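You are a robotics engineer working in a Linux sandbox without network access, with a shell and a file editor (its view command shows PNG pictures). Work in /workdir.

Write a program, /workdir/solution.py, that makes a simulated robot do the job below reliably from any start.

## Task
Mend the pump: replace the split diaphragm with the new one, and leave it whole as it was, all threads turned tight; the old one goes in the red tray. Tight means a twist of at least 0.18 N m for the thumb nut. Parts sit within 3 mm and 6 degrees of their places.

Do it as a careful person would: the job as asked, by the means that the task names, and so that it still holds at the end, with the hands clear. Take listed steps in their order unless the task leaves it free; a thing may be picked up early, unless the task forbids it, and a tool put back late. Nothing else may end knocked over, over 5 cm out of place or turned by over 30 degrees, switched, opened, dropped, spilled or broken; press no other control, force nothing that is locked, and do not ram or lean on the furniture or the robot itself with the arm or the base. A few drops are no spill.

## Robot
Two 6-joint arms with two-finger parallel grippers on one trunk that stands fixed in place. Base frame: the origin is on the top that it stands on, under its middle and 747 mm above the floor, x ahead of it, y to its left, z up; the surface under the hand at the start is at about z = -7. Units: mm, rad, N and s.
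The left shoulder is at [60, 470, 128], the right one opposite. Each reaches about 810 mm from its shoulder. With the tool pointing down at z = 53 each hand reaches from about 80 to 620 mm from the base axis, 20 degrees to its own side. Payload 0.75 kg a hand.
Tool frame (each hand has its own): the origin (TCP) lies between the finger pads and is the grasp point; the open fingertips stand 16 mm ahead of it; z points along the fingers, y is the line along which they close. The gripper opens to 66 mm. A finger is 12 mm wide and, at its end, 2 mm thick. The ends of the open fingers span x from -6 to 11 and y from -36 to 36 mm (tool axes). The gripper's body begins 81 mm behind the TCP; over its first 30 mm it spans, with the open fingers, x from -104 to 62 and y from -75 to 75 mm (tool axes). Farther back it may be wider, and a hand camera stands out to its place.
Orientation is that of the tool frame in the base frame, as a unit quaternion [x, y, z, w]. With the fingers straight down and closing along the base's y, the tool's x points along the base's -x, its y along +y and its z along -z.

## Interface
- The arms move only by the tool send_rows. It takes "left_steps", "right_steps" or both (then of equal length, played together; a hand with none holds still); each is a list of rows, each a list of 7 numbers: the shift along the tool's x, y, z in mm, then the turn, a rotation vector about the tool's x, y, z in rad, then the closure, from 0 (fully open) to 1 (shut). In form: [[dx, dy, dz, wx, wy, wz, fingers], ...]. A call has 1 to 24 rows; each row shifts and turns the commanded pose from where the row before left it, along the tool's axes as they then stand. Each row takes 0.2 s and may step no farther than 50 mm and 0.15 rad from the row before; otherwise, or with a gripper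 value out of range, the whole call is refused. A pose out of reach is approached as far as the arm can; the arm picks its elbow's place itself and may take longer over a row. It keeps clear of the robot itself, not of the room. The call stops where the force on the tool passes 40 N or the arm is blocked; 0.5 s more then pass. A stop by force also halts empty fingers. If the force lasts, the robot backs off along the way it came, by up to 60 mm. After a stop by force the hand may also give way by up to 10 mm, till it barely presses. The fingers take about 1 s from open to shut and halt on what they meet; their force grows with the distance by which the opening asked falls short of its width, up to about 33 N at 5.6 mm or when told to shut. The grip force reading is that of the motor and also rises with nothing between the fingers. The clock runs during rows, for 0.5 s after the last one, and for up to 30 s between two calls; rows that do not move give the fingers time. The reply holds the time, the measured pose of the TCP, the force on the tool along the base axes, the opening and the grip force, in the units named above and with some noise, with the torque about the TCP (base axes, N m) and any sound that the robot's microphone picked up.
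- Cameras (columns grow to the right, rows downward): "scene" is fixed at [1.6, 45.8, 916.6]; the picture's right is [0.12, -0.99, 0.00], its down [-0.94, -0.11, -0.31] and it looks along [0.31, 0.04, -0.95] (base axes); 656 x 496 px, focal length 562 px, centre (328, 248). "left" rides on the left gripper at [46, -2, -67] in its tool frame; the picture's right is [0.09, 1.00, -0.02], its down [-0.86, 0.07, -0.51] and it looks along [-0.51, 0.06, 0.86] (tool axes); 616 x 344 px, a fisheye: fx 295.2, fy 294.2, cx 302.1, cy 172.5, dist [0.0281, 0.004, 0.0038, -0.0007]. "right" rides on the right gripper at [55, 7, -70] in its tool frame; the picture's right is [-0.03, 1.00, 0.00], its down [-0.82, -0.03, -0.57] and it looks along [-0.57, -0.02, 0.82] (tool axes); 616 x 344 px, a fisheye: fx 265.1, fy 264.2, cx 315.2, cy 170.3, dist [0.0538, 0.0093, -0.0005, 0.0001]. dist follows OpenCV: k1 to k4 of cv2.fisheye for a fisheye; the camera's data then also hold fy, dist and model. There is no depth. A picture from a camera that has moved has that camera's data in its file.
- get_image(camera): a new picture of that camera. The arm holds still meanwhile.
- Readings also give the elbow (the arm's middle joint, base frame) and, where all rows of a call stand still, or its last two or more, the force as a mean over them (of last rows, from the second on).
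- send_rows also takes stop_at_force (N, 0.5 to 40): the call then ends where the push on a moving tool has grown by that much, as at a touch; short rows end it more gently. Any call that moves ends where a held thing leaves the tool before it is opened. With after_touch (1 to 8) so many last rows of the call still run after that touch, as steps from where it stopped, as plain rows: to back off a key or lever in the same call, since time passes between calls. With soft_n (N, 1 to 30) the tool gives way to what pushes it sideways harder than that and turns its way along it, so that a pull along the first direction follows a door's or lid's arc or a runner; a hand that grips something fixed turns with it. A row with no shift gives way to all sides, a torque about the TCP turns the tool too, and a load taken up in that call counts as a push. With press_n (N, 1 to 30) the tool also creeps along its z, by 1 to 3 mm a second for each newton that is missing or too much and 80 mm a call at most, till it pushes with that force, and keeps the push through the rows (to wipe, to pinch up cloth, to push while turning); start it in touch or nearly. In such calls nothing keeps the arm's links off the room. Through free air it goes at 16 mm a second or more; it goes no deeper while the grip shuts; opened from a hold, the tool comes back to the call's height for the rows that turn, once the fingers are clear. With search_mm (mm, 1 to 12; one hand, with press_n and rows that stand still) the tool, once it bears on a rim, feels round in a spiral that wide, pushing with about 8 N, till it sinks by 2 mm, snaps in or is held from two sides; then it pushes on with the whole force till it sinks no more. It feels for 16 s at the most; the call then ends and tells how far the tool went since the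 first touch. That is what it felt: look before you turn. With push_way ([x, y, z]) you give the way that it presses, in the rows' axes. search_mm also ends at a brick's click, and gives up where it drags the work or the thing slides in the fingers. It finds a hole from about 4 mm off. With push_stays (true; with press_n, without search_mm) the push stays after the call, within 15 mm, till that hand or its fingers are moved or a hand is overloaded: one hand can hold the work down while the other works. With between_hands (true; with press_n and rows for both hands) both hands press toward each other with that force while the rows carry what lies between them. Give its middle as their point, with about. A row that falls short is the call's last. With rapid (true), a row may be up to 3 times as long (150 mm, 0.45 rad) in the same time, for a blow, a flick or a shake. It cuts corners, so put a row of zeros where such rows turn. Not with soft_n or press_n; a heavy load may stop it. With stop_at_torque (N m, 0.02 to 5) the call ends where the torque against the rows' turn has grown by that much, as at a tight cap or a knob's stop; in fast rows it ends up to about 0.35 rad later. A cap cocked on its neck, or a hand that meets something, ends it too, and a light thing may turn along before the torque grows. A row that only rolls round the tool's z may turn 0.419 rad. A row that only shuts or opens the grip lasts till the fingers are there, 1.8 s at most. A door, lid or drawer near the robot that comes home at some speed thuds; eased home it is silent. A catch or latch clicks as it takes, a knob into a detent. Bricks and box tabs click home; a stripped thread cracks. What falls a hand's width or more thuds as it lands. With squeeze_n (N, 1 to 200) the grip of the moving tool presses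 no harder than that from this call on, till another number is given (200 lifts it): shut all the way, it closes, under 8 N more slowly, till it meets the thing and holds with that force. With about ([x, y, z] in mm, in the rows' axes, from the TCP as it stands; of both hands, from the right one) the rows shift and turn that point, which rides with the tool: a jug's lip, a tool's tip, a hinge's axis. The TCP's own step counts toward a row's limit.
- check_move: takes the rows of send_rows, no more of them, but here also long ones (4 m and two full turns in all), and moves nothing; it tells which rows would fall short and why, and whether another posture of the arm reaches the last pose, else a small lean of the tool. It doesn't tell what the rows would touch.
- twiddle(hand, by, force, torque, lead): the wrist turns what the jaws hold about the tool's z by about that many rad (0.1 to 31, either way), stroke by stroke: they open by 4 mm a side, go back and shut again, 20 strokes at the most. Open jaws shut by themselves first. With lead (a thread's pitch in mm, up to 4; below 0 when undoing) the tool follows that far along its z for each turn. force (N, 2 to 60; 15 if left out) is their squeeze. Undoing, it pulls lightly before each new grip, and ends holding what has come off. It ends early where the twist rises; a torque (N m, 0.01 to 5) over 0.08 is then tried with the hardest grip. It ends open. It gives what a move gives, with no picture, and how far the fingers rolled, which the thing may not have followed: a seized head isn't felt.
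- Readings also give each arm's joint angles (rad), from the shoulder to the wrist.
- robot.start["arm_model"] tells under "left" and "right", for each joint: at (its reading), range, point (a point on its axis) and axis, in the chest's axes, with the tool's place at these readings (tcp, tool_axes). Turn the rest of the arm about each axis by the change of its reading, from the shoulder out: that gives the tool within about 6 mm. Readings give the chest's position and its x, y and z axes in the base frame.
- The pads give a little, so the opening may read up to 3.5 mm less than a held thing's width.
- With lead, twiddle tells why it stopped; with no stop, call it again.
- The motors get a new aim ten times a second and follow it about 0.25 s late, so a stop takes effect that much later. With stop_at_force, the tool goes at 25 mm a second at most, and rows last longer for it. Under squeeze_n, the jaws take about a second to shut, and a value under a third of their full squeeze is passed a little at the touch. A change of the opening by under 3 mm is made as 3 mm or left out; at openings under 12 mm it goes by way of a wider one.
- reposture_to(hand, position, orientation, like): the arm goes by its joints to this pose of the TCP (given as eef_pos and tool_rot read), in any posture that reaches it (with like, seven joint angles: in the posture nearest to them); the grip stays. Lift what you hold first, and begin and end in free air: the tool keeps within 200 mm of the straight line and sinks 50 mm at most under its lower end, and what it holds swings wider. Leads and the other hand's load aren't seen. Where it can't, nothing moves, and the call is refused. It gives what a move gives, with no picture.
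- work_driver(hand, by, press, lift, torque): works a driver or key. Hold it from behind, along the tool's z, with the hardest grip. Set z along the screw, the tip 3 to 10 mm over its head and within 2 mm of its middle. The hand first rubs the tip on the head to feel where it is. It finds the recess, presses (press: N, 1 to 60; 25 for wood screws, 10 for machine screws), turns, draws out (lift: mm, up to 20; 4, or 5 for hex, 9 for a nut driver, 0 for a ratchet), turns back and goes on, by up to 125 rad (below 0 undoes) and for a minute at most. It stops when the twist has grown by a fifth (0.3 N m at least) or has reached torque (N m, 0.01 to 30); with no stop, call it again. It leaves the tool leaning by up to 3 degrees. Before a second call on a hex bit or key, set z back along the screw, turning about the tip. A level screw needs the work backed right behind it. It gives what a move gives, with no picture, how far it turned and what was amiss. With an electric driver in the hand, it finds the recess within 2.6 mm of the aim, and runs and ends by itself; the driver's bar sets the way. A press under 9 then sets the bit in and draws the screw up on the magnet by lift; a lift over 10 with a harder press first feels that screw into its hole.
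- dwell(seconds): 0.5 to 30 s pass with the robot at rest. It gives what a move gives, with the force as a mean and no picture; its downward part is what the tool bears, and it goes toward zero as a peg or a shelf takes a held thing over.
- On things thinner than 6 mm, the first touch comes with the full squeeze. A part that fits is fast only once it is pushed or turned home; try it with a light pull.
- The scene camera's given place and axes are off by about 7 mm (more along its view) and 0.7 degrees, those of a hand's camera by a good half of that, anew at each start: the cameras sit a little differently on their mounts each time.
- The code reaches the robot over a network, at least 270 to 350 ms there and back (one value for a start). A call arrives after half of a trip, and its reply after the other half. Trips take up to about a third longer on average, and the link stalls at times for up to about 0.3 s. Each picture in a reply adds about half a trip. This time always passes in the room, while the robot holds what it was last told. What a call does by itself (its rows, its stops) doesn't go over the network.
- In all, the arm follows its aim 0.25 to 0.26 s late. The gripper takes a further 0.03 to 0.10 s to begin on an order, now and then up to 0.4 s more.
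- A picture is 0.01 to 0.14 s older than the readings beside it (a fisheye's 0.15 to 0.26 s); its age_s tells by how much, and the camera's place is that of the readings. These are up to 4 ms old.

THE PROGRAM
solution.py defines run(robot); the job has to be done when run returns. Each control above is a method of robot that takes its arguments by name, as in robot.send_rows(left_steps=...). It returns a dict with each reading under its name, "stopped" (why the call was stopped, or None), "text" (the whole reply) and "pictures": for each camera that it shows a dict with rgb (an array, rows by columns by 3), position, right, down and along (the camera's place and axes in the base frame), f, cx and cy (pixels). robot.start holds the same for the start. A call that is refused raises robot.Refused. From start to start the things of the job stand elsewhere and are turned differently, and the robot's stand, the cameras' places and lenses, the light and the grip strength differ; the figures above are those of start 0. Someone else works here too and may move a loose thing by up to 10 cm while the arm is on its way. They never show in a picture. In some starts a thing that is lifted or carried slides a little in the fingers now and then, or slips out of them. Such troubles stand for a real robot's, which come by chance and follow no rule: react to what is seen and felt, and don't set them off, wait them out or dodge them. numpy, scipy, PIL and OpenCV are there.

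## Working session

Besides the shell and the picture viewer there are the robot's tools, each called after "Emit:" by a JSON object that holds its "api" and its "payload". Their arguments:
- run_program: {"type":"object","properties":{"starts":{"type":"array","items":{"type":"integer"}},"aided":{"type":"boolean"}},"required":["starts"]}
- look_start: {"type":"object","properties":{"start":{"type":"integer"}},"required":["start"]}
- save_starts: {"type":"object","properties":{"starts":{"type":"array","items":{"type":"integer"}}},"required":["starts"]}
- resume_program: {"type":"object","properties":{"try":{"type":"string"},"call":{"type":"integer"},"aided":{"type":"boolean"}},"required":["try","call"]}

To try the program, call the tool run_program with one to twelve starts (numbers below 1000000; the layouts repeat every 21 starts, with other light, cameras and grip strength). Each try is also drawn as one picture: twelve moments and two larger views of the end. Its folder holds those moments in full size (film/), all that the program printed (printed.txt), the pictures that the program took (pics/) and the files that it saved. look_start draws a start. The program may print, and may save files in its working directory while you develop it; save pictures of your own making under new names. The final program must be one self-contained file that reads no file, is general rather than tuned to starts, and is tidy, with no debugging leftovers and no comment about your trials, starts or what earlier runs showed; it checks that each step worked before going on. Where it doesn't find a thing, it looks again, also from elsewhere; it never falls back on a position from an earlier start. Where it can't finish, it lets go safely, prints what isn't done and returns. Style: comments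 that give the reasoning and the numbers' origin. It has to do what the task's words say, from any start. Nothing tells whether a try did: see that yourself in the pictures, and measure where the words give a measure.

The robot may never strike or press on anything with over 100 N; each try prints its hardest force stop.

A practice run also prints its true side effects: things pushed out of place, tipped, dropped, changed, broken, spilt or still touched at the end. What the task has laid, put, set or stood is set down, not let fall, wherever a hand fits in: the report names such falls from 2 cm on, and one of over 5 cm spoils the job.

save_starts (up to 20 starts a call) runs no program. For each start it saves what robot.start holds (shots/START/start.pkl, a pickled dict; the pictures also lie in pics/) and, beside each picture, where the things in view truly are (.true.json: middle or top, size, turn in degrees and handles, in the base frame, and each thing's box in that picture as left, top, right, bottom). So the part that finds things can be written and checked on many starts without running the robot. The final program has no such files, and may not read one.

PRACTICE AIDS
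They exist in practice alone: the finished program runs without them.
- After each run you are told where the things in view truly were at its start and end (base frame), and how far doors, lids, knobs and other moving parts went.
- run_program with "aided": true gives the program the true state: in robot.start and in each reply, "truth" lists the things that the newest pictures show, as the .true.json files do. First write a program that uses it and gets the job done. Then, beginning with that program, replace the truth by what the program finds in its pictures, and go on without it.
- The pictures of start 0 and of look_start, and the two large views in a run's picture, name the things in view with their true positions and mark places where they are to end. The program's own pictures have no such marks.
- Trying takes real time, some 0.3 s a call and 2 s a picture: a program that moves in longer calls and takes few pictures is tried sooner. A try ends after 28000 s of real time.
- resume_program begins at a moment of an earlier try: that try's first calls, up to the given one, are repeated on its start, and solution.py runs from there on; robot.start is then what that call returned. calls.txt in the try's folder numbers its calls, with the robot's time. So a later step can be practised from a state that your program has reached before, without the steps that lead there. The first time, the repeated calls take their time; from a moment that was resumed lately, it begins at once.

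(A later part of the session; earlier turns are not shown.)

```bash
cd /workdir && cat src/70_job*
```

```text
# ---------------------------------------------------------------- the job

COARSE = 3
SPOTS = GROUND[::COARSE, ::COARSE]  # where a thing might be set down
WRENCH = 1.0                       # rad that a nut is turned in one grip while the pump is held
TIGHT = 0.33                       # N m as read: the 0.18 asked, 0.05 of joint friction, and half as much again
HOVER = 2.5                        # mm over its entry at which a part is lined up
# Where a part is tried next if it does not go in; the narrowest fit forgives 0.6 mm.
PROBES = [(0, 0)] + [(r * np.cos(a), r * np.sin(a)) for r, n in ((0.9, 5), (1.7, 6)) for a in np.arange(n) * 2 * np.pi / n]
# Where the other hand's fingertips can hold the pump down meanwhile: other nut, lever, deck or coil.
HOLDS = {**{name: [(-x, 0, ROOF + 13)] for name, x in STUDS.items()},
         "keeper": [(-24, 0, 42), (4, 0, 42), (26, 0, 47.7), (-9, 22, DECK), (-9, -22, DECK), (44, 0, 48.9)],
         "old diaphragm": [(-34, 15, DECK), (-34, -15, DECK), (20, 0, DECK), (44, 0, 48.9)]}


def excess(a, b):
    return np.maximum(a - b, 0)


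class Job:
    def __init__(self, robot):
        self.robot, self.world = robot, World()
        self.hands = [Hand(robot, self.world, side) for side in ("left", "right")]
        self.world.add("stand", STAND, "table", np.eye(4), scaled=False)
        self.bare = self.found_at = None

    # ------------------------------------------------------------ finding things

    def overview(self):
        return self.world.photograph(self.robot, "scene")

    def nearest(self, point):
        return min(self.hands, key=lambda hand: hand.radius(point))

    def spot(self, picture, name):
        """Lays a thing where the scene camera most likely shows it."""
        T = next(self.world.candidates(picture, name, (300, 100), 900), None)
        if T is None:
            self.world.lost.add(name)
        else:
            self.world.lay(name, T, 6)
        return T

    def find(self, name, **options):
        """Looks for a thing where it was, then where the scene camera suggests, then all over."""
        world = self.world

        def places():
            yield world.pose(name)
            for hand in self.hands:
                hand.rest()
            yield from list(world.candidates(self.overview(), name, (300, 100), 900))
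            yield from (at(x, y) for y in (60, 210, -90, 360, 490, -220) for x in (200, 360))

        for place in places():
            hand = self.nearest(place[:3, 3])
            if not hand.load:
                hand.open()
            for picture in hand.views(np.r_[place[:2, 3], world.table + 20], (220, 270)):
                if world.recognise(picture, name, place, **options):
                    world.lost.discard(name)
                    return
        raise Failed(f"the {name} is nowhere to be seen")

    def calibrate(self, hand):
        """Learns where a hand's camera and fingertips truly are, from its fingers and the pump."""
        world = self.world
        if hand.calibrated:
            return
        hand.other.rest()
        hand.open(30)
        plain = (picture for place in self.parking("cover", [hand]) for picture in hand.views(place[:3, 3], [200], 0.4))
        if not any(world.see_fingers(picture) for picture in plain):
            raise Failed(f"the {hand.side} camera does not show its fingers")
        hand.open()
        world.see_fingers(hand.look())
        seen = 0
        for picture in hand.views(carry(world.pose("pump"), [0, 0, ROOF]), (210, 170, 150, 190, 150, 170, 150, 210, 240)):
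            seen += world.recognise(picture, "pump", shift=12, enough=0.78)
            if seen == 6:
                break
        if seen < 3:
            world.lost.add("pump")
            raise Failed(f"the {hand.side} camera does not show the pump")
        hand.calibrated = True

    def survey(self):
        world, unknown = self.world, at(-900, yaw=-np.pi / 2)
        for hand in self.hands:
            hand.fold_away()
        world.add("leaflet", LEAFLET, "table", unknown, scaled=False)
        world.add("tray", TRAY, "table", unknown, scaled=False)
        for name, part in PARTS.items():
            loose = name in ("pump", "new diaphragm")
            world.add(name, part.shape, "table" if loose else "pump", unknown if loose else at(*part.seat))
        for name in STUDS:                                # a nut may sit short of tight
            world.put(name, "pump", at(STUDS[name], 0, ROOF + 1), shift=0.2, lift=1.5)
        picture = self.overview()
        self.spot(picture, "leaflet")
        first_seen = self.spot(picture, "pump")
        self.map_out(picture)
        self.find("pump", shift=15, enough=0.78)
        self.calibrate(self.fitter("pump"))
        self.found_at = world.pose("pump")
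        if first_seen is not None and np.linalg.norm((self.found_at - first_seen)[:2, 3]) < 40:
            world.scene_error += (self.found_at - first_seen)[:2, 3]
        self.map_out(picture)

    def map_out(self, picture):
        for name in ("leaflet", "tray", "new diaphragm"):
            self.spot(picture, name)
        cluttered, seen = Plan(self.world, picture).cluttered()
        self.bare = seen & ~cluttered

    def free_places(self, name, need, cost, yaws):
        """Poses for a thing with `need` mm of bare table round its middle line, the cheapest first."""
        world = self.world
        own = [name] + world.on(name) if name in world.on("table") else []
        points = np.pad(SPOTS.reshape(-1, 2), ((0, 0), (0, 1)), constant_values=world.table + 8)

        def distance(names):
            return world.distance(points, names).reshape(SPOTS.shape[:2])

        def cramped(free):
            free = free[::COARSE, ::COARSE] | (distance(own) < 15)
            return excess(need, COARSE * CELL * cv2.distanceTransform(free.astype(np.uint8), cv2.DIST_L2, 3))

        cost = (cost + 50 * excess(need, distance(set(world.on("table")) - set(own)))
                + 15 * cramped(self.bare) + 5 * cramped(~Plan(world, self.overview()).cluttered()[0])
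                + 2 * excess(90, distance(["stand", "leaflet"])))          # these are tall, and the hand is wide
        # A long thing is as badly placed as the worst point along it.
        half = int(abs(PARTS[name].holes[0]) * 0.85 / COARSE / CELL)
        costs = np.zeros((len(yaws),) + cost.shape)
        for i, yaw in enumerate(yaws):
            line = np.zeros((2 * half + 1,) * 2, np.uint8)
            line[tuple(np.round(half + np.outer([np.cos(yaw), np.sin(yaw)], range(-half, half + 1))).astype(int))] = 1
            costs[i] = cv2.dilate(cost, line)
        for _ in range(50):
            i, *cell = np.unravel_index(costs.argmin(), costs.shape)
            yield at(*SPOTS[tuple(cell)], world.table, yaws[i])
            costs[i, np.linalg.norm(SPOTS - SPOTS[tuple(cell)], axis=2) < 35] = np.inf

    def parking(self, name, hands):
        """Places near the pump but out of the way, and well within reach lest someone move the part."""
        need = PARTS[name].across / 2 + 35                # the open fingers reach out so far
        to_pump = cdist(SPOTS.reshape(-1, 2), carry(self.world.pose("pump"), np.outer([-50, 0, 50], [1, 0, 0]))[:, :2])
        to_pump = to_pump.min(1).reshape(SPOTS.shape[:2])
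        cost = to_pump + 5 * excess(need + 85, to_pump)
        for out in (hand.radius(SPOTS) for hand in hands):
            cost += 10 * excess(240, out) + 2 * excess(out, 470) + 10 * excess(out, 550) + 99 * excess(out, 630)
        return self.free_places(name, need, cost, [0] if PARTS[name].is_round else ALL_ROUND[:12])

    # ------------------------------------------------------------ choosing hands and grips

    def grasps(self, name, leans=(0,)):
        """Tool poses in a part's frame. The tips' middle is 2.5 mm off the axis about which a nut turns."""
        part = PARTS[name]
        tips = at(0 if name in STUDS else -2.5, 0, -TIP)
        closed = name == "pump" and set(STUDS) <= set(self.world.on(name))      # then its cover can bear it
        return np.array([frame(pointing(yaw, lean), [0, 0, (part.tips + 33 * closed) * self.world.size]) @ tips
                         for yaw in (ALL_ROUND if part.is_round else (0, np.pi)) for lean in leans])

    def best_grasp(self, hand, name, goal=None):
        """The handiest grasp of a part, if there is any, that also serves where the part is to go."""
        leans = (0,) if name in STUDS else (0, 0.3, -0.3)
        grasps = self.grasps(name, leans)

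        def rate(T):
            return hand.rate(T @ grasps, hand.opening_for(name), [name] + self.world.on(name)).reshape(-1, len(leans))

        rating = rate(self.world.pose(name))
        if goal is not None:
            rating += rate(goal).max(0) if PARTS[name].is_round else rate(goal)
        return grasps[rating.argmax()] if rating.max() > -np.inf else None

    def approach(self, hand, name, goal=None):
        """Puts a hand's open fingers round a part; returns the grasp."""
        grasp = self.best_grasp(hand, name, goal)
        if grasp is None:
            raise Failed(f"the {hand.side} hand can't get at the {name}")
        hand.other.rest()
        hand.reach_for(name, grasp, hand.opening_for(name))
        return grasp

    def pick(self, hand, name, goal=None):
        hand.lift(name, hand.take_hold(name, self.approach(hand, name, goal)))

    def fetch(self, hand, name, goal):
        """Gets a loose part into a hand; what that can't get at, the other hand passes over."""
        if self.best_grasp(hand, name, goal) is None:
            helper = hand.other if self.best_grasp(hand, name) is None else hand
            self.pick(helper, name)
            helper.set_down(self.parking(name, {hand, helper}))
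        self.pick(hand, name, goal)

    def team(self, name):
        """The best way for one hand to pull or wrench a part while the other holds the pump down."""
        world, plans, is_nut = self.world, [], name in STUDS
        grasps = self.grasps(name, (0,) if is_nut else (0, 0.3, -0.3, 0.55, -0.55))
        poses = world.pose(name) @ grasps
        for worker in self.hands:
            q, balls, room = zip(*(worker.room_to_work(poses @ at(yaw=roll), worker.opening_for(name), [name])
                                   for roll in ((-WRENCH / 2, 0, WRENCH / 2) if is_nut else (0,))))
            works = np.flatnonzero((np.min(room, 0) > 1.5) & (abs(q[0] - q[-1])[:, 5] < np.pi))
            holds = np.array([frame(leaning(worker.other.bearing(spot) + way, lean, roll), spot) @ at(-3, 0, -TIP)
                              for spot in carry(world.pose("pump"), np.array(HOLDS[name]) * world.size)
                              for way in np.arange(-2, 2.1, 0.4) for lean in (0.3, 0.55, 0.8)
                              for roll in ALL_ROUND[::2]])
            _, holding, space = worker.other.room_to_work(holds, 0, ())
            holds, holding = holds[space > 2], holding[space > 2]
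            # Upright hands are best, and a pull is best met close by.
            apart = np.linalg.norm((holds @ at(z=TIP) - world.pose(name))[:, :2, 3], axis=1)
            liking = -20 * (1 + holds[:, 2, 2]) - 0.15 * apart
            for i in works if len(holds) else ():
                few = np.argsort(-np.minimum(gaps_between(balls[len(balls) // 2][[i]], holding)[0], 50) - liking)[:50]
                gaps = gaps_between(swept(np.hstack(balls)[[i]], poses[[i]], (35, 70), () if is_nut else (30, 60)),
                                    swept(holding[few], holds[few], (50,), ()))[0]
                crossed = (holding[few, WRIST, 1] - balls[0][i, WRIST, 1]) * worker.pivots[0, 1] > 0
                merit = (np.minimum(gaps, 25) + liking[few] - 999 * (gaps < 10) - 10 * crossed
                         + 2 * min(np.min(room, 0)[i], 5) - 50 * (1 + grasps[i, 2, 2]))
                if merit.max() > -500:
                    plans.append((merit.max(), worker, grasps[i], inv(world.pose("pump")) @ holds[few[merit.argmax()]]))
                    plans[-1] += (gaps[merit.argmax()],)  #DEV
        if not plans:
            return None
        b = max(plans, key=lambda plan: plan[0]); log("team", name, b[1].side, b[0], b[4], np.arccos(-b[2][2, 2]), np.arccos(-b[3][2, 2]), carry(b[3], [3, 0, TIP]))  #DEV
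        return max(plans, key=lambda plan: plan[0])[1:4]

    def hold_for(self, name, roll=0.0):
        """Holds the pump down, and puts the other hand's fingers round a part; roll as in Arm.roll."""
        self.make_room({name: ()})
        worker, grasp, hold = self.team(name)
        holder, grasp = worker.other, grasp @ at(yaw=-roll)
        worker.rest()
        holder.reach_for("pump", at(z=4) @ hold, 0)
        holder.move(self.world.pose("pump") @ at(z=-1) @ hold, step=2, learn=0)
        holder.press(15)
        self.world.loosen("pump", shift=1.5, turn=0.015)
        worker.reach_for(name, grasp, worker.opening_for(name))
        return worker, grasp

    def end_hold(self, holder):
        holder.back_off(60)
        self.world.loosen("pump", shift=1.5, turn=0.015)

    def suits(self, place, tasks):
        """Whether the hands could team up for each task (a part: those gone before it) at a place."""
        world, memory = self.world, self.world.remember()
        world.lay("pump", place, 1)
        able = True
        for name, gone in tasks.items():
            world.things = {other: thing for other, thing in world.things.items() if other not in gone}
            able = able and self.team(name) is not None
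        world.recall(memory)
        return able

    def carry_pump(self, places, tasks):
        """Takes the pump to the first of some places that a hand can bring it to and that suits."""
        for place in places:
            ends = np.array([self.world.pose("pump"), place])[:, :3, 3]
            able = [hand for hand in self.hands if self.best_grasp(hand, "pump", place) is not None]
            if able and self.suits(place, tasks):
                hand = min(able, key=lambda hand: hand.radius(ends).max())
                log("move pump", place[:2, 3], np.degrees(heading(place)))  #DEV
                self.calibrate(hand)
                self.pick(hand, "pump", place)
                return hand.set_down([place])
        raise Failed("there is no place to carry the pump to")

    def make_room(self, tasks):
        """Carries the pump to where both hands can get at it, unless they can where it stands."""
        if not self.suits(self.world.pose("pump"), tasks):
            between_arms = np.linalg.norm(SPOTS - (220, 50), axis=2)
            yaws = np.radians([-60, -75, -45, -20, -90, -160])
            self.carry_pump(self.free_places("pump", 45, between_arms, yaws), tasks)

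    def get_ready(self):
        self.make_room({"far nut": (), "near nut": (), "keeper": (*STUDS, "cover"), "old diaphragm": ("keeper", "lever")})
        for hand in self.hands:
            self.calibrate(hand)

    def put_back(self):
        """Returns the pump to where it was found, if it is off by half of what the task allows."""
< truncated lines 285-289 >
...) for shift in shifts], {})

    # ------------------------------------------------------------ the nuts

    def spin(self, hand, name, angle, **options):
        """Turns a nut stroke by stroke and ends holding it; tells how far it went before a stop."""
        world, way, gone = self.world, int(np.sign(angle)), 0.0
        first = world.in_pump(name)[2]

        def free_roll(way):
            angles = way * np.arange(0.1, 6.4, 0.1)
            q = hand.q + angles[:, None] * hand.rolling
            free = (way * q @ hand.rolling < hand.limits[5, 1] - 0.25) & (hand.clearance(q, ["pump"] + world.on("pump")) > MARGIN)
            return angles[free.argmin()] - 0.1 * way

        while True:
            hand.open(hand.opening_for(name))
            hand.roll(free_roll(-way))
            stroke = free_roll(way)
            if abs(stroke) < 1:
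                raise Failed(f"there is no room to turn the {name}")
            height = np.clip(first + way * gone / (2 * np.pi) * PITCH, ROOF, ROOF + THREAD)
            world.put(name, "pump", at(STUDS[name], 0, height + 1), shift=0.3, lift=1.5)
            hand.watch(name)
            world.put(name, "pump", at(STUDS[name], 0, height))
            grasp = at(yaw=heading(inv(hand.grip(name)))) @ self.grasps(name)[0]
            hand.settle(world.pose(name) @ grasp, side=1.0, tries=4)
            grip, before = hand.take_hold(name, grasp), hand.q[5]
            stopped = hand.roll(stroke, **options)["stopped"]
            world.loosen(name, shift=0.3, lift=1.5)
            gone += abs(hand.q[5] - before)
            log("spin", gone, stopped)  #DEV
            if stopped or gone > abs(angle):
                return gone, grip

    def slacken(self, name):
        """A tight nut would take the light pump round with it, so that is held."""
        worker, _ = self.hold_for(name, -WRENCH / 2)
        worker.pinch(name)
        worker.roll(WRENCH, speed=0.1)
        worker.open(worker.opening_for(name))
        worker.back_off()
        self.end_hold(worker.other)

    def unscrew(self, name):
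        if name in self.world.on("pump"):
            hand = self.fitter(name)
            self.approach(hand, name)
            # A turn more than the thread is long; past its end the nut just spins.
            _, grip = self.spin(hand, name, 2 * np.pi * (THREAD / PITCH + 1))
            hand.lift(name, grip)
            hand.set_down(self.parking(name, [hand]))

    def tighten(self, name):
        """Pulls a seated nut tight. The fingers slip at 0.25 to 0.42 N m, so the thread can't strip."""
        worker, grasp = self.hold_for(name, WRENCH / 2)
        most = 0.0
        for _ in range(3):
            worker.pinch(name)
            gone = 0.0
            while gone < WRENCH - 0.05 and most < TIGHT:
                worker.roll(-0.1, speed=0.05)
                gone, most = gone + 0.1, max(most, worker.twist)
            worker.open(worker.opening_for(name))
            if most >= TIGHT:
                break
            worker.roll(gone)
            worker.watch(name)
            worker.settle(self.world.pose(name) @ grasp, side=1.0)
        worker.back_off()
        self.end_hold(worker.other)
        log("tight", most)  #DEV
        if most < 0.25:
            raise Failed(f"the {name} does not come tight")

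    # ------------------------------------------------------------ taking off and putting on

    def fitter(self, name):
        return self.nearest(self.world.seat(name)[:3, 3])

    def take_off(self, name):
        if name in self.world.on("pump"):
            if name in HOLDS:
                hand, grasp = self.hold_for(name)
                hand.lift(name, hand.take_hold(name, grasp))
                self.end_hold(hand.other)
            else:
                hand = self.fitter(name)
                self.pick(hand, name)
            if name != "old diaphragm":
                hand.set_down(self.parking(name, {hand, self.fitter(name)}))

    def look_inside(self):
        """Only with the cover off does it show which end of the pump is which."""
        world, hand = self.world, self.fitter("lever")
        hand.open()

        def turn_round():
            for name in ("pump", "cover"):
                world.lay(name, world.pose(name) @ at(yaw=np.pi), 2)

        def share(picture, turn):
            memory = world.remember()
            if turn:
                turn_round()
            found = sum(world.see(picture, name) for name in ("pump", "keeper", "lever"))
            world.recall(memory)
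            return found

        for picture in hand.views(carry(world.pose("pump"), [0, 0, DECK]), (220, 200, 240)):
            lead = share(picture, True) - share(picture, False)
            if lead > 0.6:
                turn_round()
                self.found_at = self.found_at @ at(yaw=np.pi)
            if abs(lead) > 0.6:
                return
        world.lost.add("pump")
        raise Failed("the pump's works are not to be seen")

    def throw_out(self, name="old diaphragm"):
        world = self.world
        self.find("tray")
        places = [world.pose("tray") @ at(x, y, 4) for x in (0, -18, 18) for y in (0, -10, 10)]
        hand = next((hand for hand in self.hands if hand.load), None)
        if hand and hand.choose_place(places) is None:
            hand.set_down(self.parking(name, self.hands))
        if not (hand and hand.load):
            hand = self.nearest(places[0][:3, 3])
            self.fetch(hand, name, places[0])
        hand.other.rest()
        hand.set_down(places, "tray")

    def line_up(self, hand, name, yaw, offset):
        """Brings the load to hover just over its pins, by what the camera shows of both."""
        world, part = self.world, PARTS[name]
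        entry = at(*np.r_[part.seat[:2], part.entry] * world.size + [*offset, 0], yaw)
        for tries in (2, 3, 3, 3):
            q = hand.joints_for(world.pose("pump") @ entry @ inv(hand.grip(name)))
            q = q - HOVER * hand.downward(q)
            holes = carry(hand.grip(name), np.outer(part.holes, [world.size, 0, 0]))
            if tries > 2 and hand.is_at(q, holes, 0.6):
                return
            hand.home_in(q, holes, 0.5, tries)
            picture = hand.look()
            hand.check_load(picture)
            if name != "cover":                           # that hides the pump
                world.recognise(picture, "pump", enough=0.55)

    def insert(self, hand, name):
        """Gets the load started on its pins."""
        world, part = self.world, PARTS[name]
        yaws = ALL_ROUND if part.is_round else np.zeros(1)
        poses = turned(world.seat(name), yaws) @ inv(hand.grip(name))
        rating = hand.rate(poses, hand.opening_for(name), ())
        if name in STUDS:                                 # start where the wrist has most of a turn left
            rating = np.where(rating > -np.inf, -abs(hand.solve(poses)[0] @ hand.rolling - 2.5), rating)
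        else:                                             # the camera sees most looking along the pump
            rating += 2 * np.cos(yaws)
        if rating.max() == -np.inf:
            raise Failed(f"the {hand.side} hand can't bring the {name} to its place")
        yaw = yaws[rating.argmax()]

        def over(height):
            return world.pose("pump") @ at(*np.r_[part.seat[:2], height] * world.size, yaw) @ inv(hand.grip(name))

        if name == "cover":
            self.find("pump", enough=0.55)
        hand.go(hand.within_reach(over(STUD_TOP + MARGIN)))
        if name == "cover":
            hand.check_load(hand.look())
        else:
            hand.watch("pump")
        hand.move(over(part.entry + 8), step=8)
        for offset in PROBES:
            self.line_up(hand, name, yaw, offset)
            log("probe", offset, world.in_pump(name))  #DEV
            hand.sink(world.size * (world.in_pump(name)[2] - part.entry) + 5)
            if name in STUDS and world.in_pump(name)[2] > part.entry - 2.5:
                hand.press(3)                             # turning under a light push, it finds the stud
                hand.roll(-3.0, speed=0.24)
                hand.press(0)
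            log("sunk", world.in_pump(name) - [0, 0, part.entry])  #DEV
            if name in ("new diaphragm", "keeper") or world.in_pump(name)[2] < part.entry - 2.5:
                return over
            hand.sink(-8)
            hand.move(over(part.entry + 8))
            world.loosen("pump", shift=0.4, turn=0.003)
        raise Failed(f"the {name} does not go over its pins")

    def seat(self, hand, name, **doubt):
        self.world.put(name, "pump", at(*PARTS[name].seat), **doubt)
        self.world.loosen("pump", shift=1.5, turn=0.015)
        hand.press(0)
        hand.open(hand.opening_for(name))
        hand.back_off(60)

    def bring(self, name):
        """Fetches a part and starts it on its pins."""
        hand = self.fitter(name)
        hand.other.rest()
        if name == "cover" or name in STUDS:              # these hide their studs, so look beforehand
            hand.open()
            for x in STUDS.values() if name == "cover" else [STUDS[name]]:
                for picture in hand.views(carry(self.world.pose("pump"), [0.7 * x, 0, ROOF]), (140, 140), slant=0.3):
                    if self.world.recognise(picture, "pump") and name in STUDS:
                        self.world.see(picture, "pump")
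        self.fetch(hand, name, self.world.seat(name))
        return hand, self.insert(hand, name)

    def slide_on(self, name):
        hand, over = self.bring(name)
        hand.move(over(PARTS[name].seat[2] + 1), step=3, learn=0)
        hand.touch_down(6)
        log("down", self.world.in_pump(name))  #DEV
        if self.world.in_pump(name)[2] > PARTS[name].seat[2] + 2.5:
            raise Failed(f"the {name} does not go all the way down")
        self.seat(hand, name, shift=0.5, turn=0.008)

    def snap_on(self, name):
        world = self.world

        def pushed_home(hand, forces):
            for force in forces:
                if "snap" not in hand.heard:
                    hand.press(force)
            return "snap" in hand.heard

        hand = self.fitter(name)
        hand.heard = ""
        if name not in world.on("pump"):
            hand, _ = self.bring(name)
            world.put(name, "pump", at(*PARTS[name].seat))
            pushed_home(hand, (5, 10, 15))
            self.seat(hand, name, shift=0.1)
        if "snap" not in hand.heard:
            # The pads slide before a tight one snaps, so the tips push on its top, astride any stem.
            top, width = (13.5, 0) if name == "keeper" else (10.4, 13)
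            grasps = at(z=top + 10 - PARTS[name].tips) @ self.grasps(name)
            hand.reach_for(name, grasps[hand.rate(world.pose(name) @ grasps, width, [name]).argmax()], width)
            hand.touch_down(12)
            snapped = pushed_home(hand, (10, 18, 24, 29))
            proud = (carry(hand.pose, [0, 0, TIP]) - world.pose(name)[:3, 3])[2] - top * world.size
            hand.back_off(60)
            world.loosen("pump", shift=1.5, turn=0.015)
            if not snapped and proud > 1.5:
                raise Failed(f"the {name} does not snap home")

    def screw_on(self, name):
        world = self.world
        if name in world.on("pump"):
            hand = self.fitter(name)
            self.approach(hand, name)
        else:
            hand, _ = self.bring(name)
            world.put(name, "pump", at(STUDS[name], 0, ROOF + THREAD))
            world.loosen("pump", shift=1.5, turn=0.015)
        most = 2 * np.pi * (THREAD / PITCH + 3)
        gone, _ = self.spin(hand, name, -most, speed=0.24, stop_at_torque=0.08)
        hand.open(hand.opening_for(name))
        hand.back_off()
        if gone > most:
            raise Failed(f"the {name} does not run down its thread")

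    # ------------------------------------------------------------ the whole

    def steps(self):
        return [("find the things", self.survey),
                ("get both hands to the pump", self.get_ready),
                *((f"slacken the {name}", partial(self.slacken, name)) for name in STUDS),
                *((f"take the {name} off", partial(self.unscrew, name)) for name in STUDS),
                ("take the cover off", partial(self.take_off, "cover")),
                ("look into the pump", self.look_inside),
                *((f"take the {name} out", partial(self.take_off, name)) for name in ("keeper", "lever", "old diaphragm")),
                ("put the old diaphragm in the tray", self.throw_out),
                ("fit the new diaphragm", partial(self.snap_on, "new diaphragm")),
                ("fit the lever", partial(self.slide_on, "lever")),
                ("fit the keeper", partial(self.snap_on, "keeper")),
                ("fit the cover", partial(self.slide_on, "cover")),
                *((f"run the {name} down", partial(self.screw_on, name)) for name in STUDS),
                *((f"tighten the {name}", partial(self.tighten, name)) for name in STUDS),
                ("put the pump back", self.put_back)]

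    def free_hands(self):
        """After a mishap: lets go of what is fast, sets down what is loose, and draws back."""
        for hand in sorted(self.hands, key=lambda hand: hand.pressing):
            if hand.load:
                hand.draw_clear()
            elif not hand.is_resting:
                if hand.closure == 1 and not hand.pressing:
                    hand.open(hand.width + PLAY)
                hand.back_off(60)
        for hand in sorted(self.hands, key=lambda hand: bool(hand.load)):
            if hand.load:
                hand.set_down(self.parking(hand.load, [hand]))

    def attempt(self, step):
        """Does a step, starting it afresh after each mishap. Returns what stopped it, if anything."""
        trouble = None
        for _ in range(5):
            try:
                if trouble:
                    self.free_hands()
                for name in sorted(self.world.lost & set(PARTS)):
                    self.find(name)
                step()
                return None
            except (Failed, self.robot.Refused) as error:
                trouble = error
                log("FAILED", error)  #DEV
        return trouble

    def work(self, steps):
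        for i, (title, step) in enumerate(steps):
            log("step", self, title)  #DEV
            trouble = self.attempt(step)
            if trouble:
                print(f"Could not {title}: {trouble}.")
                print("Not done:", "; ".join(title for title, _ in steps[i:]))
                self.attempt(self.free_hands)
                break
        else:
            print("The pump is mended, both nuts are tight, and the old diaphragm is in the tray.")
        for hand in self.hands:
            self.attempt(hand.rest)


def run(robot):
    job = Job(robot)
    job.work(job.steps())
```

```bash
cd /workdir && cat src/50_arm.py; sed -n 280,292p src/70_job.py
```

```text
# ---------------------------------------------------------------- the arms

JOINTS = [0, 1, 3, 4, 5, 6]        # the third of the seven readings is a fixed joint
# Half of the band within which friction holds each joint while its aim moves (rad).
STICK = np.array([0.0025, 0.001, 0.007, 0.0025, 0.004, 0.0025])
SHOULDER = np.eye(6)[1]
STIFFNESS = np.array([43, 265, 227, 78, 37, 10.4])      # N m per rad
RUN_UP = np.array([-0.012, -0.02, -0.025, 0, 0, -0.025])   # each about twice that joint's jump
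MIDDLING = np.array([0, 0.2, 1.7, 0, 1.27, 0])              # fingers down, 44 cm out
WIDEST = 66.0
EMPTY = 0.5                        # shut fingers read 0; on a squashed rubber stem, about 1.5


def pointing(yaw, lean=0.0):
    """Tool axes for fingers down and the camera looking along yaw; lean swings the tips that way."""
    return rot([0, 0, yaw]) @ rot([0, -lean, 0]) @ np.diag([-1.0, 1.0, -1.0])


def leaning(way, lean, roll):
    """Tool axes with the tips swung toward the heading `way`, then rolled about themselves."""
    return pointing(way, lean) @ rot([0, 0, -roll])


def gaps_between(some, others):
    """The least gap between each of some sets of balls and each of the others."""
    flat = others.reshape(-1, 4)
    return np.array([((cdist(balls[:, :3], flat[:, :3]) - balls[:, 3:]).min(0) - flat[:, 3])
                     .reshape(len(others), -1).min(1) for balls in some])


class Arm:
    """One arm. Poses are true ones: the readings corrected by the world's calibration."""

    def __init__(self, robot, world, side):
        self.robot, self.world, self.side = robot, world, side
        start, model = robot.start, robot.start["arm_model"][side]
        chest = np.array(start["chest position"])
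        self.zero, self.limits = np.array(model["at"])[JOINTS], np.array(model["range"])[JOINTS]
        self.pivots, self.axes = np.array(model["point"])[JOINTS] + chest, unit(np.array(model["axis"])[JOINTS])
        spins = [np.cross(np.eye(3), axis) for axis in self.axes]
        self.twists = np.array([np.pad(np.c_[K, -K @ p], ((0, 1), (0, 0))) for K, p in zip(spins, self.pivots)])
        self.home = frame(Rotation.from_matrix(np.transpose(model["tool_axes"])).as_matrix(),
                          np.array(model["tcp"]) + chest)
        self.rolling = np.eye(6)[5] * np.sign(self.axes[5, 2])
        self.take(start)
        self.stated_mount = inv(self.read) @ Picture(start, side).read
        self.closure, self.heard, self._correction = 0.0, "", (None, None)
        self.forget_aim()
        world.arms[side] = self
        # The readings err by an offset in each joint, larger in the wrist, and a shift of the foot.
        world.reset(side + " joints", [0.012, 0.012, 0.012, 0.04, 0.04, 0.045, 5, 5, 4])
        world.reset(side + " mount", [4, 4, 5, 0.005, 0.005, 0.005])
        self.shake()

    @property
    def other(self):
        return self.world.arms["right" if self.side == "left" else "left"]

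    @property
    def load(self):
        return next(iter(self.world.on(self.side)), None)

    def shake(self):
        """What the calibration leaves unexplained is new after every move."""
        self.world.reset(self.side + " play", [0.25, 0.25, 0.3, 0.002, 0.002, 0.002])

    def take(self, reply):
        side = self.side
        self.read = frame(Rotation.from_quat(reply[side + "_tool_rot"]).as_matrix(), reply[side + "_eef_pos"])
        coarse = np.array(reply[side + "_joint angles"])[JOINTS]
        # The position is read more finely than the joints, so it sharpens their angles.
        T, J = self.chain(coarse)
        self.q = coarse + J[:3].T @ np.linalg.solve(J[:3] @ J[:3].T + 3e3 * np.eye(3), self.read[:3, 3] - T[:3, 3])
        self.width = reply[side + "_grip_width"]
        self.force = np.array(reply[side + "_contact_force"])  #DEV
        self.twist = reply[side + "_wrist_torque"][2]

    def chain(self, q):
        """The tool's pose and Jacobian at joint angles q, or at each of a stack of them."""
        angle = (q - self.zero)[..., None, None]
        turns = np.eye(4) + np.sin(angle) * self.twists + (1 - np.cos(angle)) * (self.twists @ self.twists)
        for i in range(1, 6):
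            turns[..., i, :, :] = turns[..., i - 1, :, :] @ turns[..., i, :, :]
        T = turns[..., 5, :, :] @ self.home
        axes, pivots = (np.einsum("...ijk,ik->...ij", turns[..., :3, :3], v) for v in (self.axes, self.pivots))
        levers = T[..., None, :3, 3] - pivots - turns[..., :3, 3]
        return T, np.concatenate([np.cross(axes, levers), axes], -1).swapaxes(-1, -2)

    def true_chain(self, q):
        errors = self.world[self.side + " joints"]
        T, J = self.chain(q + errors[:6])
        return at(*errors[6:]) @ T, J

    def corrected(self, q, read):
        """Where the tool truly is when the joints read q and the tool's pose reads `read`."""
        key = self.world[self.side + " joints"].tobytes() + q.tobytes()
        if self._correction[0] != key:
            self._correction = key, self.true_chain(q)[0] @ inv(self.chain(q)[0])
        return self._correction[1] @ read @ from_six(self.world[self.side + " play"])

    @property
    def pose(self):
        return self.corrected(self.q, self.read)

    @property
    def mount(self):
        return self.stated_mount @ from_six(self.world[self.side + " mount"])

    def balls(self, q, width=None):
        """The hand and forearm at a stack of joint readings, as balls in the base frame."""
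        T, J = self.true_chain(np.atleast_2d(q))
        finger = FINGER_BALLS + [0, (self.width if width is None else width) / 2, 0, 0]
        hand = np.vstack([finger, finger * [1, -1, 1, 1], [*carry(self.stated_mount, [0, 0, -10]), 15], BODY_BALLS])
        places = carry(T, hand[:, :3])
        to_elbow = J[:, None, 3:, 3] * np.sign(self.axes[3] @ (self.pivots[2] - self.pivots[4]))
        places = np.hstack([places, places[:, -1:] + FOREARM[:, :1] * to_elbow])
        return np.dstack([places, np.broadcast_to(np.r_[hand[:, 3], FOREARM[:, 1]], places.shape[:2])])

    def solve(self, poses, near=None):
        """The joint readings at which the tool truly is at each pose, and which are in reach."""
        errors = self.world[self.side + " joints"]
        poses = at(*-errors[6:]) @ np.reshape(poses, (-1, 4, 4))
        if near is None:                                  # a middling posture, swung round to the pose
            near = np.tile(MIDDLING, (len(poses), 1))
            near[:, 0] = self.bearing(poses[:, :3, 3]) * np.sign(self.axes[0, 2])
            rest = self.chain(near)[0].swapaxes(1, 2)[:, :2, :3] @ poses[:, :3, :2]
            near[:, 5] = np.arctan2(rest[:, 0, 1] - rest[:, 1, 0], rest[:, 0, 0] + rest[:, 1, 1]) * self.rolling[5]
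        q = np.atleast_2d(near) + errors[:6]
        for _ in range(14):
            now, J = self.chain(q)
            miss = np.c_[(poses - now)[:, :3, 3], np.cross(now[:, :3, :3], poses[:, :3, :3], axis=1).sum(2) / 2]
            step = np.linalg.solve(J + 1e-9 * np.eye(6), miss[..., None])[..., 0]
            longest = np.abs(step).max(1)
            q = q + step / np.maximum(1, longest / 0.4)[:, None]
            if longest.max() < 1e-4:
                break
        q = wrap(q - errors[:6])
        # A nearly straight elbow or wrist makes the arm hard to aim, so those are kept bent.
        margin = np.array([0.05, 0.05, 0.25, 0.05, 0.05, 0.03])
        fits = np.all((q > self.limits[:, 0] + margin) & (q < self.limits[:, 1] - margin), 1)
        return q, fits & (longest < 1e-3) & (abs(q[:, 3]) < 1.3) & (q[:, 4] > 0.3)

    def joints_for(self, T, near=None):
        q, ok = self.solve(T, near)
        if not ok[0]:
            raise Failed("a pose is out of reach")
        return q[0]

    def bearing(self, point):
        """The heading from the shoulder to a point."""
        return np.arctan2(point[..., 1] - self.pivots[0, 1], point[..., 0] - self.pivots[0, 0])

    def radius(self, point):
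        """How far out from the shoulder a point is."""
        return np.linalg.norm(point[..., :2] - self.pivots[0, :2], axis=-1)

    def look(self):
        picture = self.world.photograph(self.robot, self.side)
        self.read = picture.read @ inv(self.stated_mount)
        return picture

    def slack(self, q):
        """Half of the band within which friction holds each joint; the shoulder's grows with reach."""
        return STICK + 4e-5 * self.radius(self.chain(q)[0][:3, 3]) * SHOULDER

    def lead(self, q, edge):
        """How far the aims must be ahead of q; edge is where in its band each joint is (-1 to 1)."""
        return self.bias + (edge - SHOULDER) * self.slack(q)

    def forget_aim(self):
        """The robot has set the commanded pose to the measured one."""
        self.aim, self.bias, self.pressing = self.q.copy(), 0.01 * SHOULDER, False
        self.edge = SHOULDER - self.bias / self.slack(self.q)

    def send(self, aims, **options):
        """Plays joint aims, one row for each, or more where a row can't be that long."""
        rows, last = [], self.chain(self.aim)[0]
        for aim in aims:
            T = self.chain(aim)[0]
            step = to_six(inv(last) @ T)
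            n = int(max(np.linalg.norm(step[:3]) / 49, np.linalg.norm(step[3:]) / 0.148)) + 1
            rows += [np.r_[rot(step[3:] * i / n).T @ step[:3], step[3:]] / n for i in range(n)]
            last = T
        return self.send_rows(rows, aims[-1], **options)

    def send_rows(self, rows, aim, **options):
        """Plays rows. A stop that was not asked for, or the loss of the load, fails the step."""
        for i in range(0, len(rows), 24):
            steps = {self.side + "_steps": [np.r_[row, self.closure].round(6).tolist() for row in rows[i:i + 24]]}
            if self.other.pressing:                       # rows of zeros keep its push alive
                steps[self.other.side + "_steps"] = [[0.0] * 6 + [self.other.closure]] * len(rows[i:i + 24])
            reply = self.robot.send_rows(**steps, **options)
            self.heard += " ".join(line for line in reply["text"].splitlines() if "heard" in line)
            self.take(reply)
            self.other.take(reply)
            self.shake()
            log("call", self, dict(steps, **options), reply)  #DEV
            if reply["stopped"]:
                break
        self.aim = np.array(aim)
        for arm in (self, self.other):
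            if "now the measured one" in reply["text"] or not arm.pressing and (
                    arm is not self or np.abs(arm.aim - arm.q).max() > 0.25):
                arm.forget_aim()
        if self.load and self.closure == 1 and (self.width < EMPTY or "left the tool" in (reply["stopped"] or "")):
            name, T = self.load, self.world.pose(self.load)
            self.world.put(name, "table", at(*T[:2, 3], 0, heading(T)))
            raise Failed(f"the {name} slipped out of the fingers")
        if reply["stopped"] and not options:
            raise Failed(f"the {self.side} arm was stopped: {reply['stopped']}")
        return reply

    def press(self, force):
        """Bears down with the fingertips. The aims are set off joint by joint, by torque over
        stiffness; an aim that merely lay lower would push a leaning hand sideways as hard."""
        T, J = self.chain(self.q)
        lever = J[2] + np.cross(J[3:].T, TIP * T[:3, 2])[:, 2]
        give = -force * lever / 1000 / STIFFNESS
        self.edge = np.clip(give / 0.005, -1, 1)
        aim = self.q + give + self.lead(self.q, self.edge)
        self.pressing = True
        reply = self.send(np.linspace(self.aim, aim, 5)[[1, 2, 3, 4, 4]])
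        self.pressing &= force > 0
        return reply

    def play(self, path, learn=0.6):
        """Takes the joints along a path, leading each by its friction, and learns from the miss."""
        aims, first, last, edge = [], self.q, self.q, self.edge
        for q in path:
            edge = np.where(abs(q - last) > 0.0004, np.sign(q - last), edge)
            aims.append(q + self.lead(q, edge))
            last = q
        # Left at the edge of its band a joint creeps on, so the aims ease off at the end.
        self.edge = np.clip(edge, -0.5, 0.5)
        reply = self.send(aims + [aims[-1], last + self.lead(last, self.edge)])
        if learn:
            stuck = (abs(edge) == 1) & (abs(self.q - first) < 0.3 * abs(last - first))
            self.bias = self.bias + np.clip(learn * (last - self.q), -0.02, 0.02) + 0.001 * stuck * edge
        log("move", self, last)  #DEV
        return reply

    def route(self, poses, step):
        """Joint readings along a way through the poses that swings round the shoulder."""
        path, first = [self.q], self.pose
        for T in poses:
            ends, goal = np.array([first, T])[:, :3, 3], self.joints_for(T)
            n = int(max(np.linalg.norm(ends[1] - ends[0]) / step, np.abs(goal - path[-1])[3:].max() / 0.13)) + 1
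            bearing, radius, z = np.linspace(*np.c_[self.bearing(ends), self.radius(ends), ends[:, 2]], n + 1)[1:].T
            between = np.linspace(path[-1], goal, n + 1)[1:]
            stops = self.true_chain(between)[0]
            stops[:, :3, 3] = np.c_[self.pivots[0, :2] + radius[:, None] * np.c_[np.cos(bearing), np.sin(bearing)], z]
            exact, ok = self.solve(stops, between)
            path += [*np.where((ok & (abs(exact - between)[:, 5] < 1.5))[:, None], exact, between), goal]
            first = T
        return path[1:-1]                                 # each corner is there twice, so it isn't cut

    def move(self, *poses, step=25.0, **options):
        """A move through the poses; the end is right to within a millimetre or two."""
        return self.play(self.route(poses, step), **options)

    def downward(self, q):
        """The turn of the shoulder that lowers the tool by 1 mm."""
        return SHOULDER / -self.chain(q)[1][2, 1]

    def sink(self, depth):
        """Lowers the tool by the shoulder alone, so that no other joint jumps; returns how far it went."""
        height = self.pose[2, 3]
        self.play([self.q + part * depth * self.downward(self.q) for part in (0.3, 0.6, 1)], learn=0)
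        return height - self.pose[2, 3]

    def touch_down(self, most):
        """Sinks until something bears the tool or its load."""
        gone = 0.0
        while gone < most:
            step = self.sink(4.5)
            if step < 2:
                return True
            gone += step
        return False

    def settle(self, T, side=0.7, height=0.8, point=(0, 0, TIP), tries=8):
        """Nudges the joints until a point of the tool is where it would be with the tool at T."""
        for _ in range(tries):
            now = self.pose
            gap = carry(T, point) - carry(now, point)
            log("gap", gap)  #DEV
            if (np.hypot(*gap[:2]) < side and abs(gap[2]) < height
                    and np.linalg.norm(rotvec(T[:3, :3] @ now[:3, :3].T)) < 0.02):
                return True
            goal = self.joints_for(T, self.q)
            # The big joints can't make tiny steps, so the wrist makes up for what they would do.
            step, J = goal - self.q, self.chain(self.q)[1]
            J = J[:3] + np.cross(J[3:].T, now[:3, :3] @ point).T
            step[abs(step) < [0.004, 0, 0.005, 0, 0, 0.008]] = 0
            step[[1, 3, 4]] += np.linalg.solve(J[:, [1, 3, 4]], gap - J @ step)
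            if abs(step[1] * J[2, 1]) < 0.7 * height:
                step[1] = 0
                step[3:5] += np.linalg.solve(J[:2, 3:5], (gap - J @ step)[:2])
            step[3:5] *= abs(step[3:5]) > min(0.002, 0.9 * abs(step[3:5]).max())
            self.play([self.q + step])
        return False

    def is_at(self, goal, points, side):
        miss = np.subtract(*carry(self.chain(np.array([self.q, goal]))[0], points))
        log("gap", -miss.ravel())  #DEV
        return np.hypot(miss[:, 0], miss[:, 1]).max() < side and abs(miss[:, 2].mean()) < 1.3

    def home_in(self, goal, points, side, tries):
        """Brings the joints to goal more finely than nudges can. A joint at rest breaks loose with a
        jump worth 2 mm, so all take the same run-up from above, until its end has been learnt."""
        T, J = self.chain(goal)
        J = J[:3] + np.cross(J[3:].T, T[:3, :3] @ points.mean(0)).T
        away = RUN_UP.copy()
        away[3:5] = np.linalg.solve(J[:2, 3:5], -J[:2] @ away)
        for _ in range(tries):
            self.play([goal + part * away for part in (0.5, 1, 1, 0.65, 0.3, 0)], learn=0.4)
            if self.is_at(goal, points, side):
                break

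    def roll(self, angle, speed=0.4, **options):
        """Turns the last joint alone; positive is anticlockwise seen from above."""
        n = int(abs(angle) / speed) + 1
        return self.send_rows([[0, 0, 0, 0, 0, -angle / n]] * n, self.aim + angle * self.rolling, **options)

    def open(self, width=WIDEST):
        self.closure = float(np.clip(1 - width / WIDEST, 0, 1))
        return self.send_rows(np.zeros((2, 6)), self.aim)


        for hand in self.hands:
            self.calibrate(hand)

    def put_back(self):
        """Returns the pump to where it was found, if it is off by half of what the task allows."""
        change = inv(self.found_at) @ self.world.pose("pump")
        if np.hypot(*change[:2, 3]) > 25 or abs(heading(change)) > np.radians(15):
            shifts = [(0, 0)] + [(22 * np.cos(way), 22 * np.sin(way)) for way in ALL_ROUND[::3]]
            self.carry_pump([at(*self.found_at[:2, 3] + shift, self.world.table, heading(self.found_at) + turn)
                             for turn in (0, -0.22, 0.22) for shift in shifts], {})

    # ------------------------------------------------------------ the nuts
```

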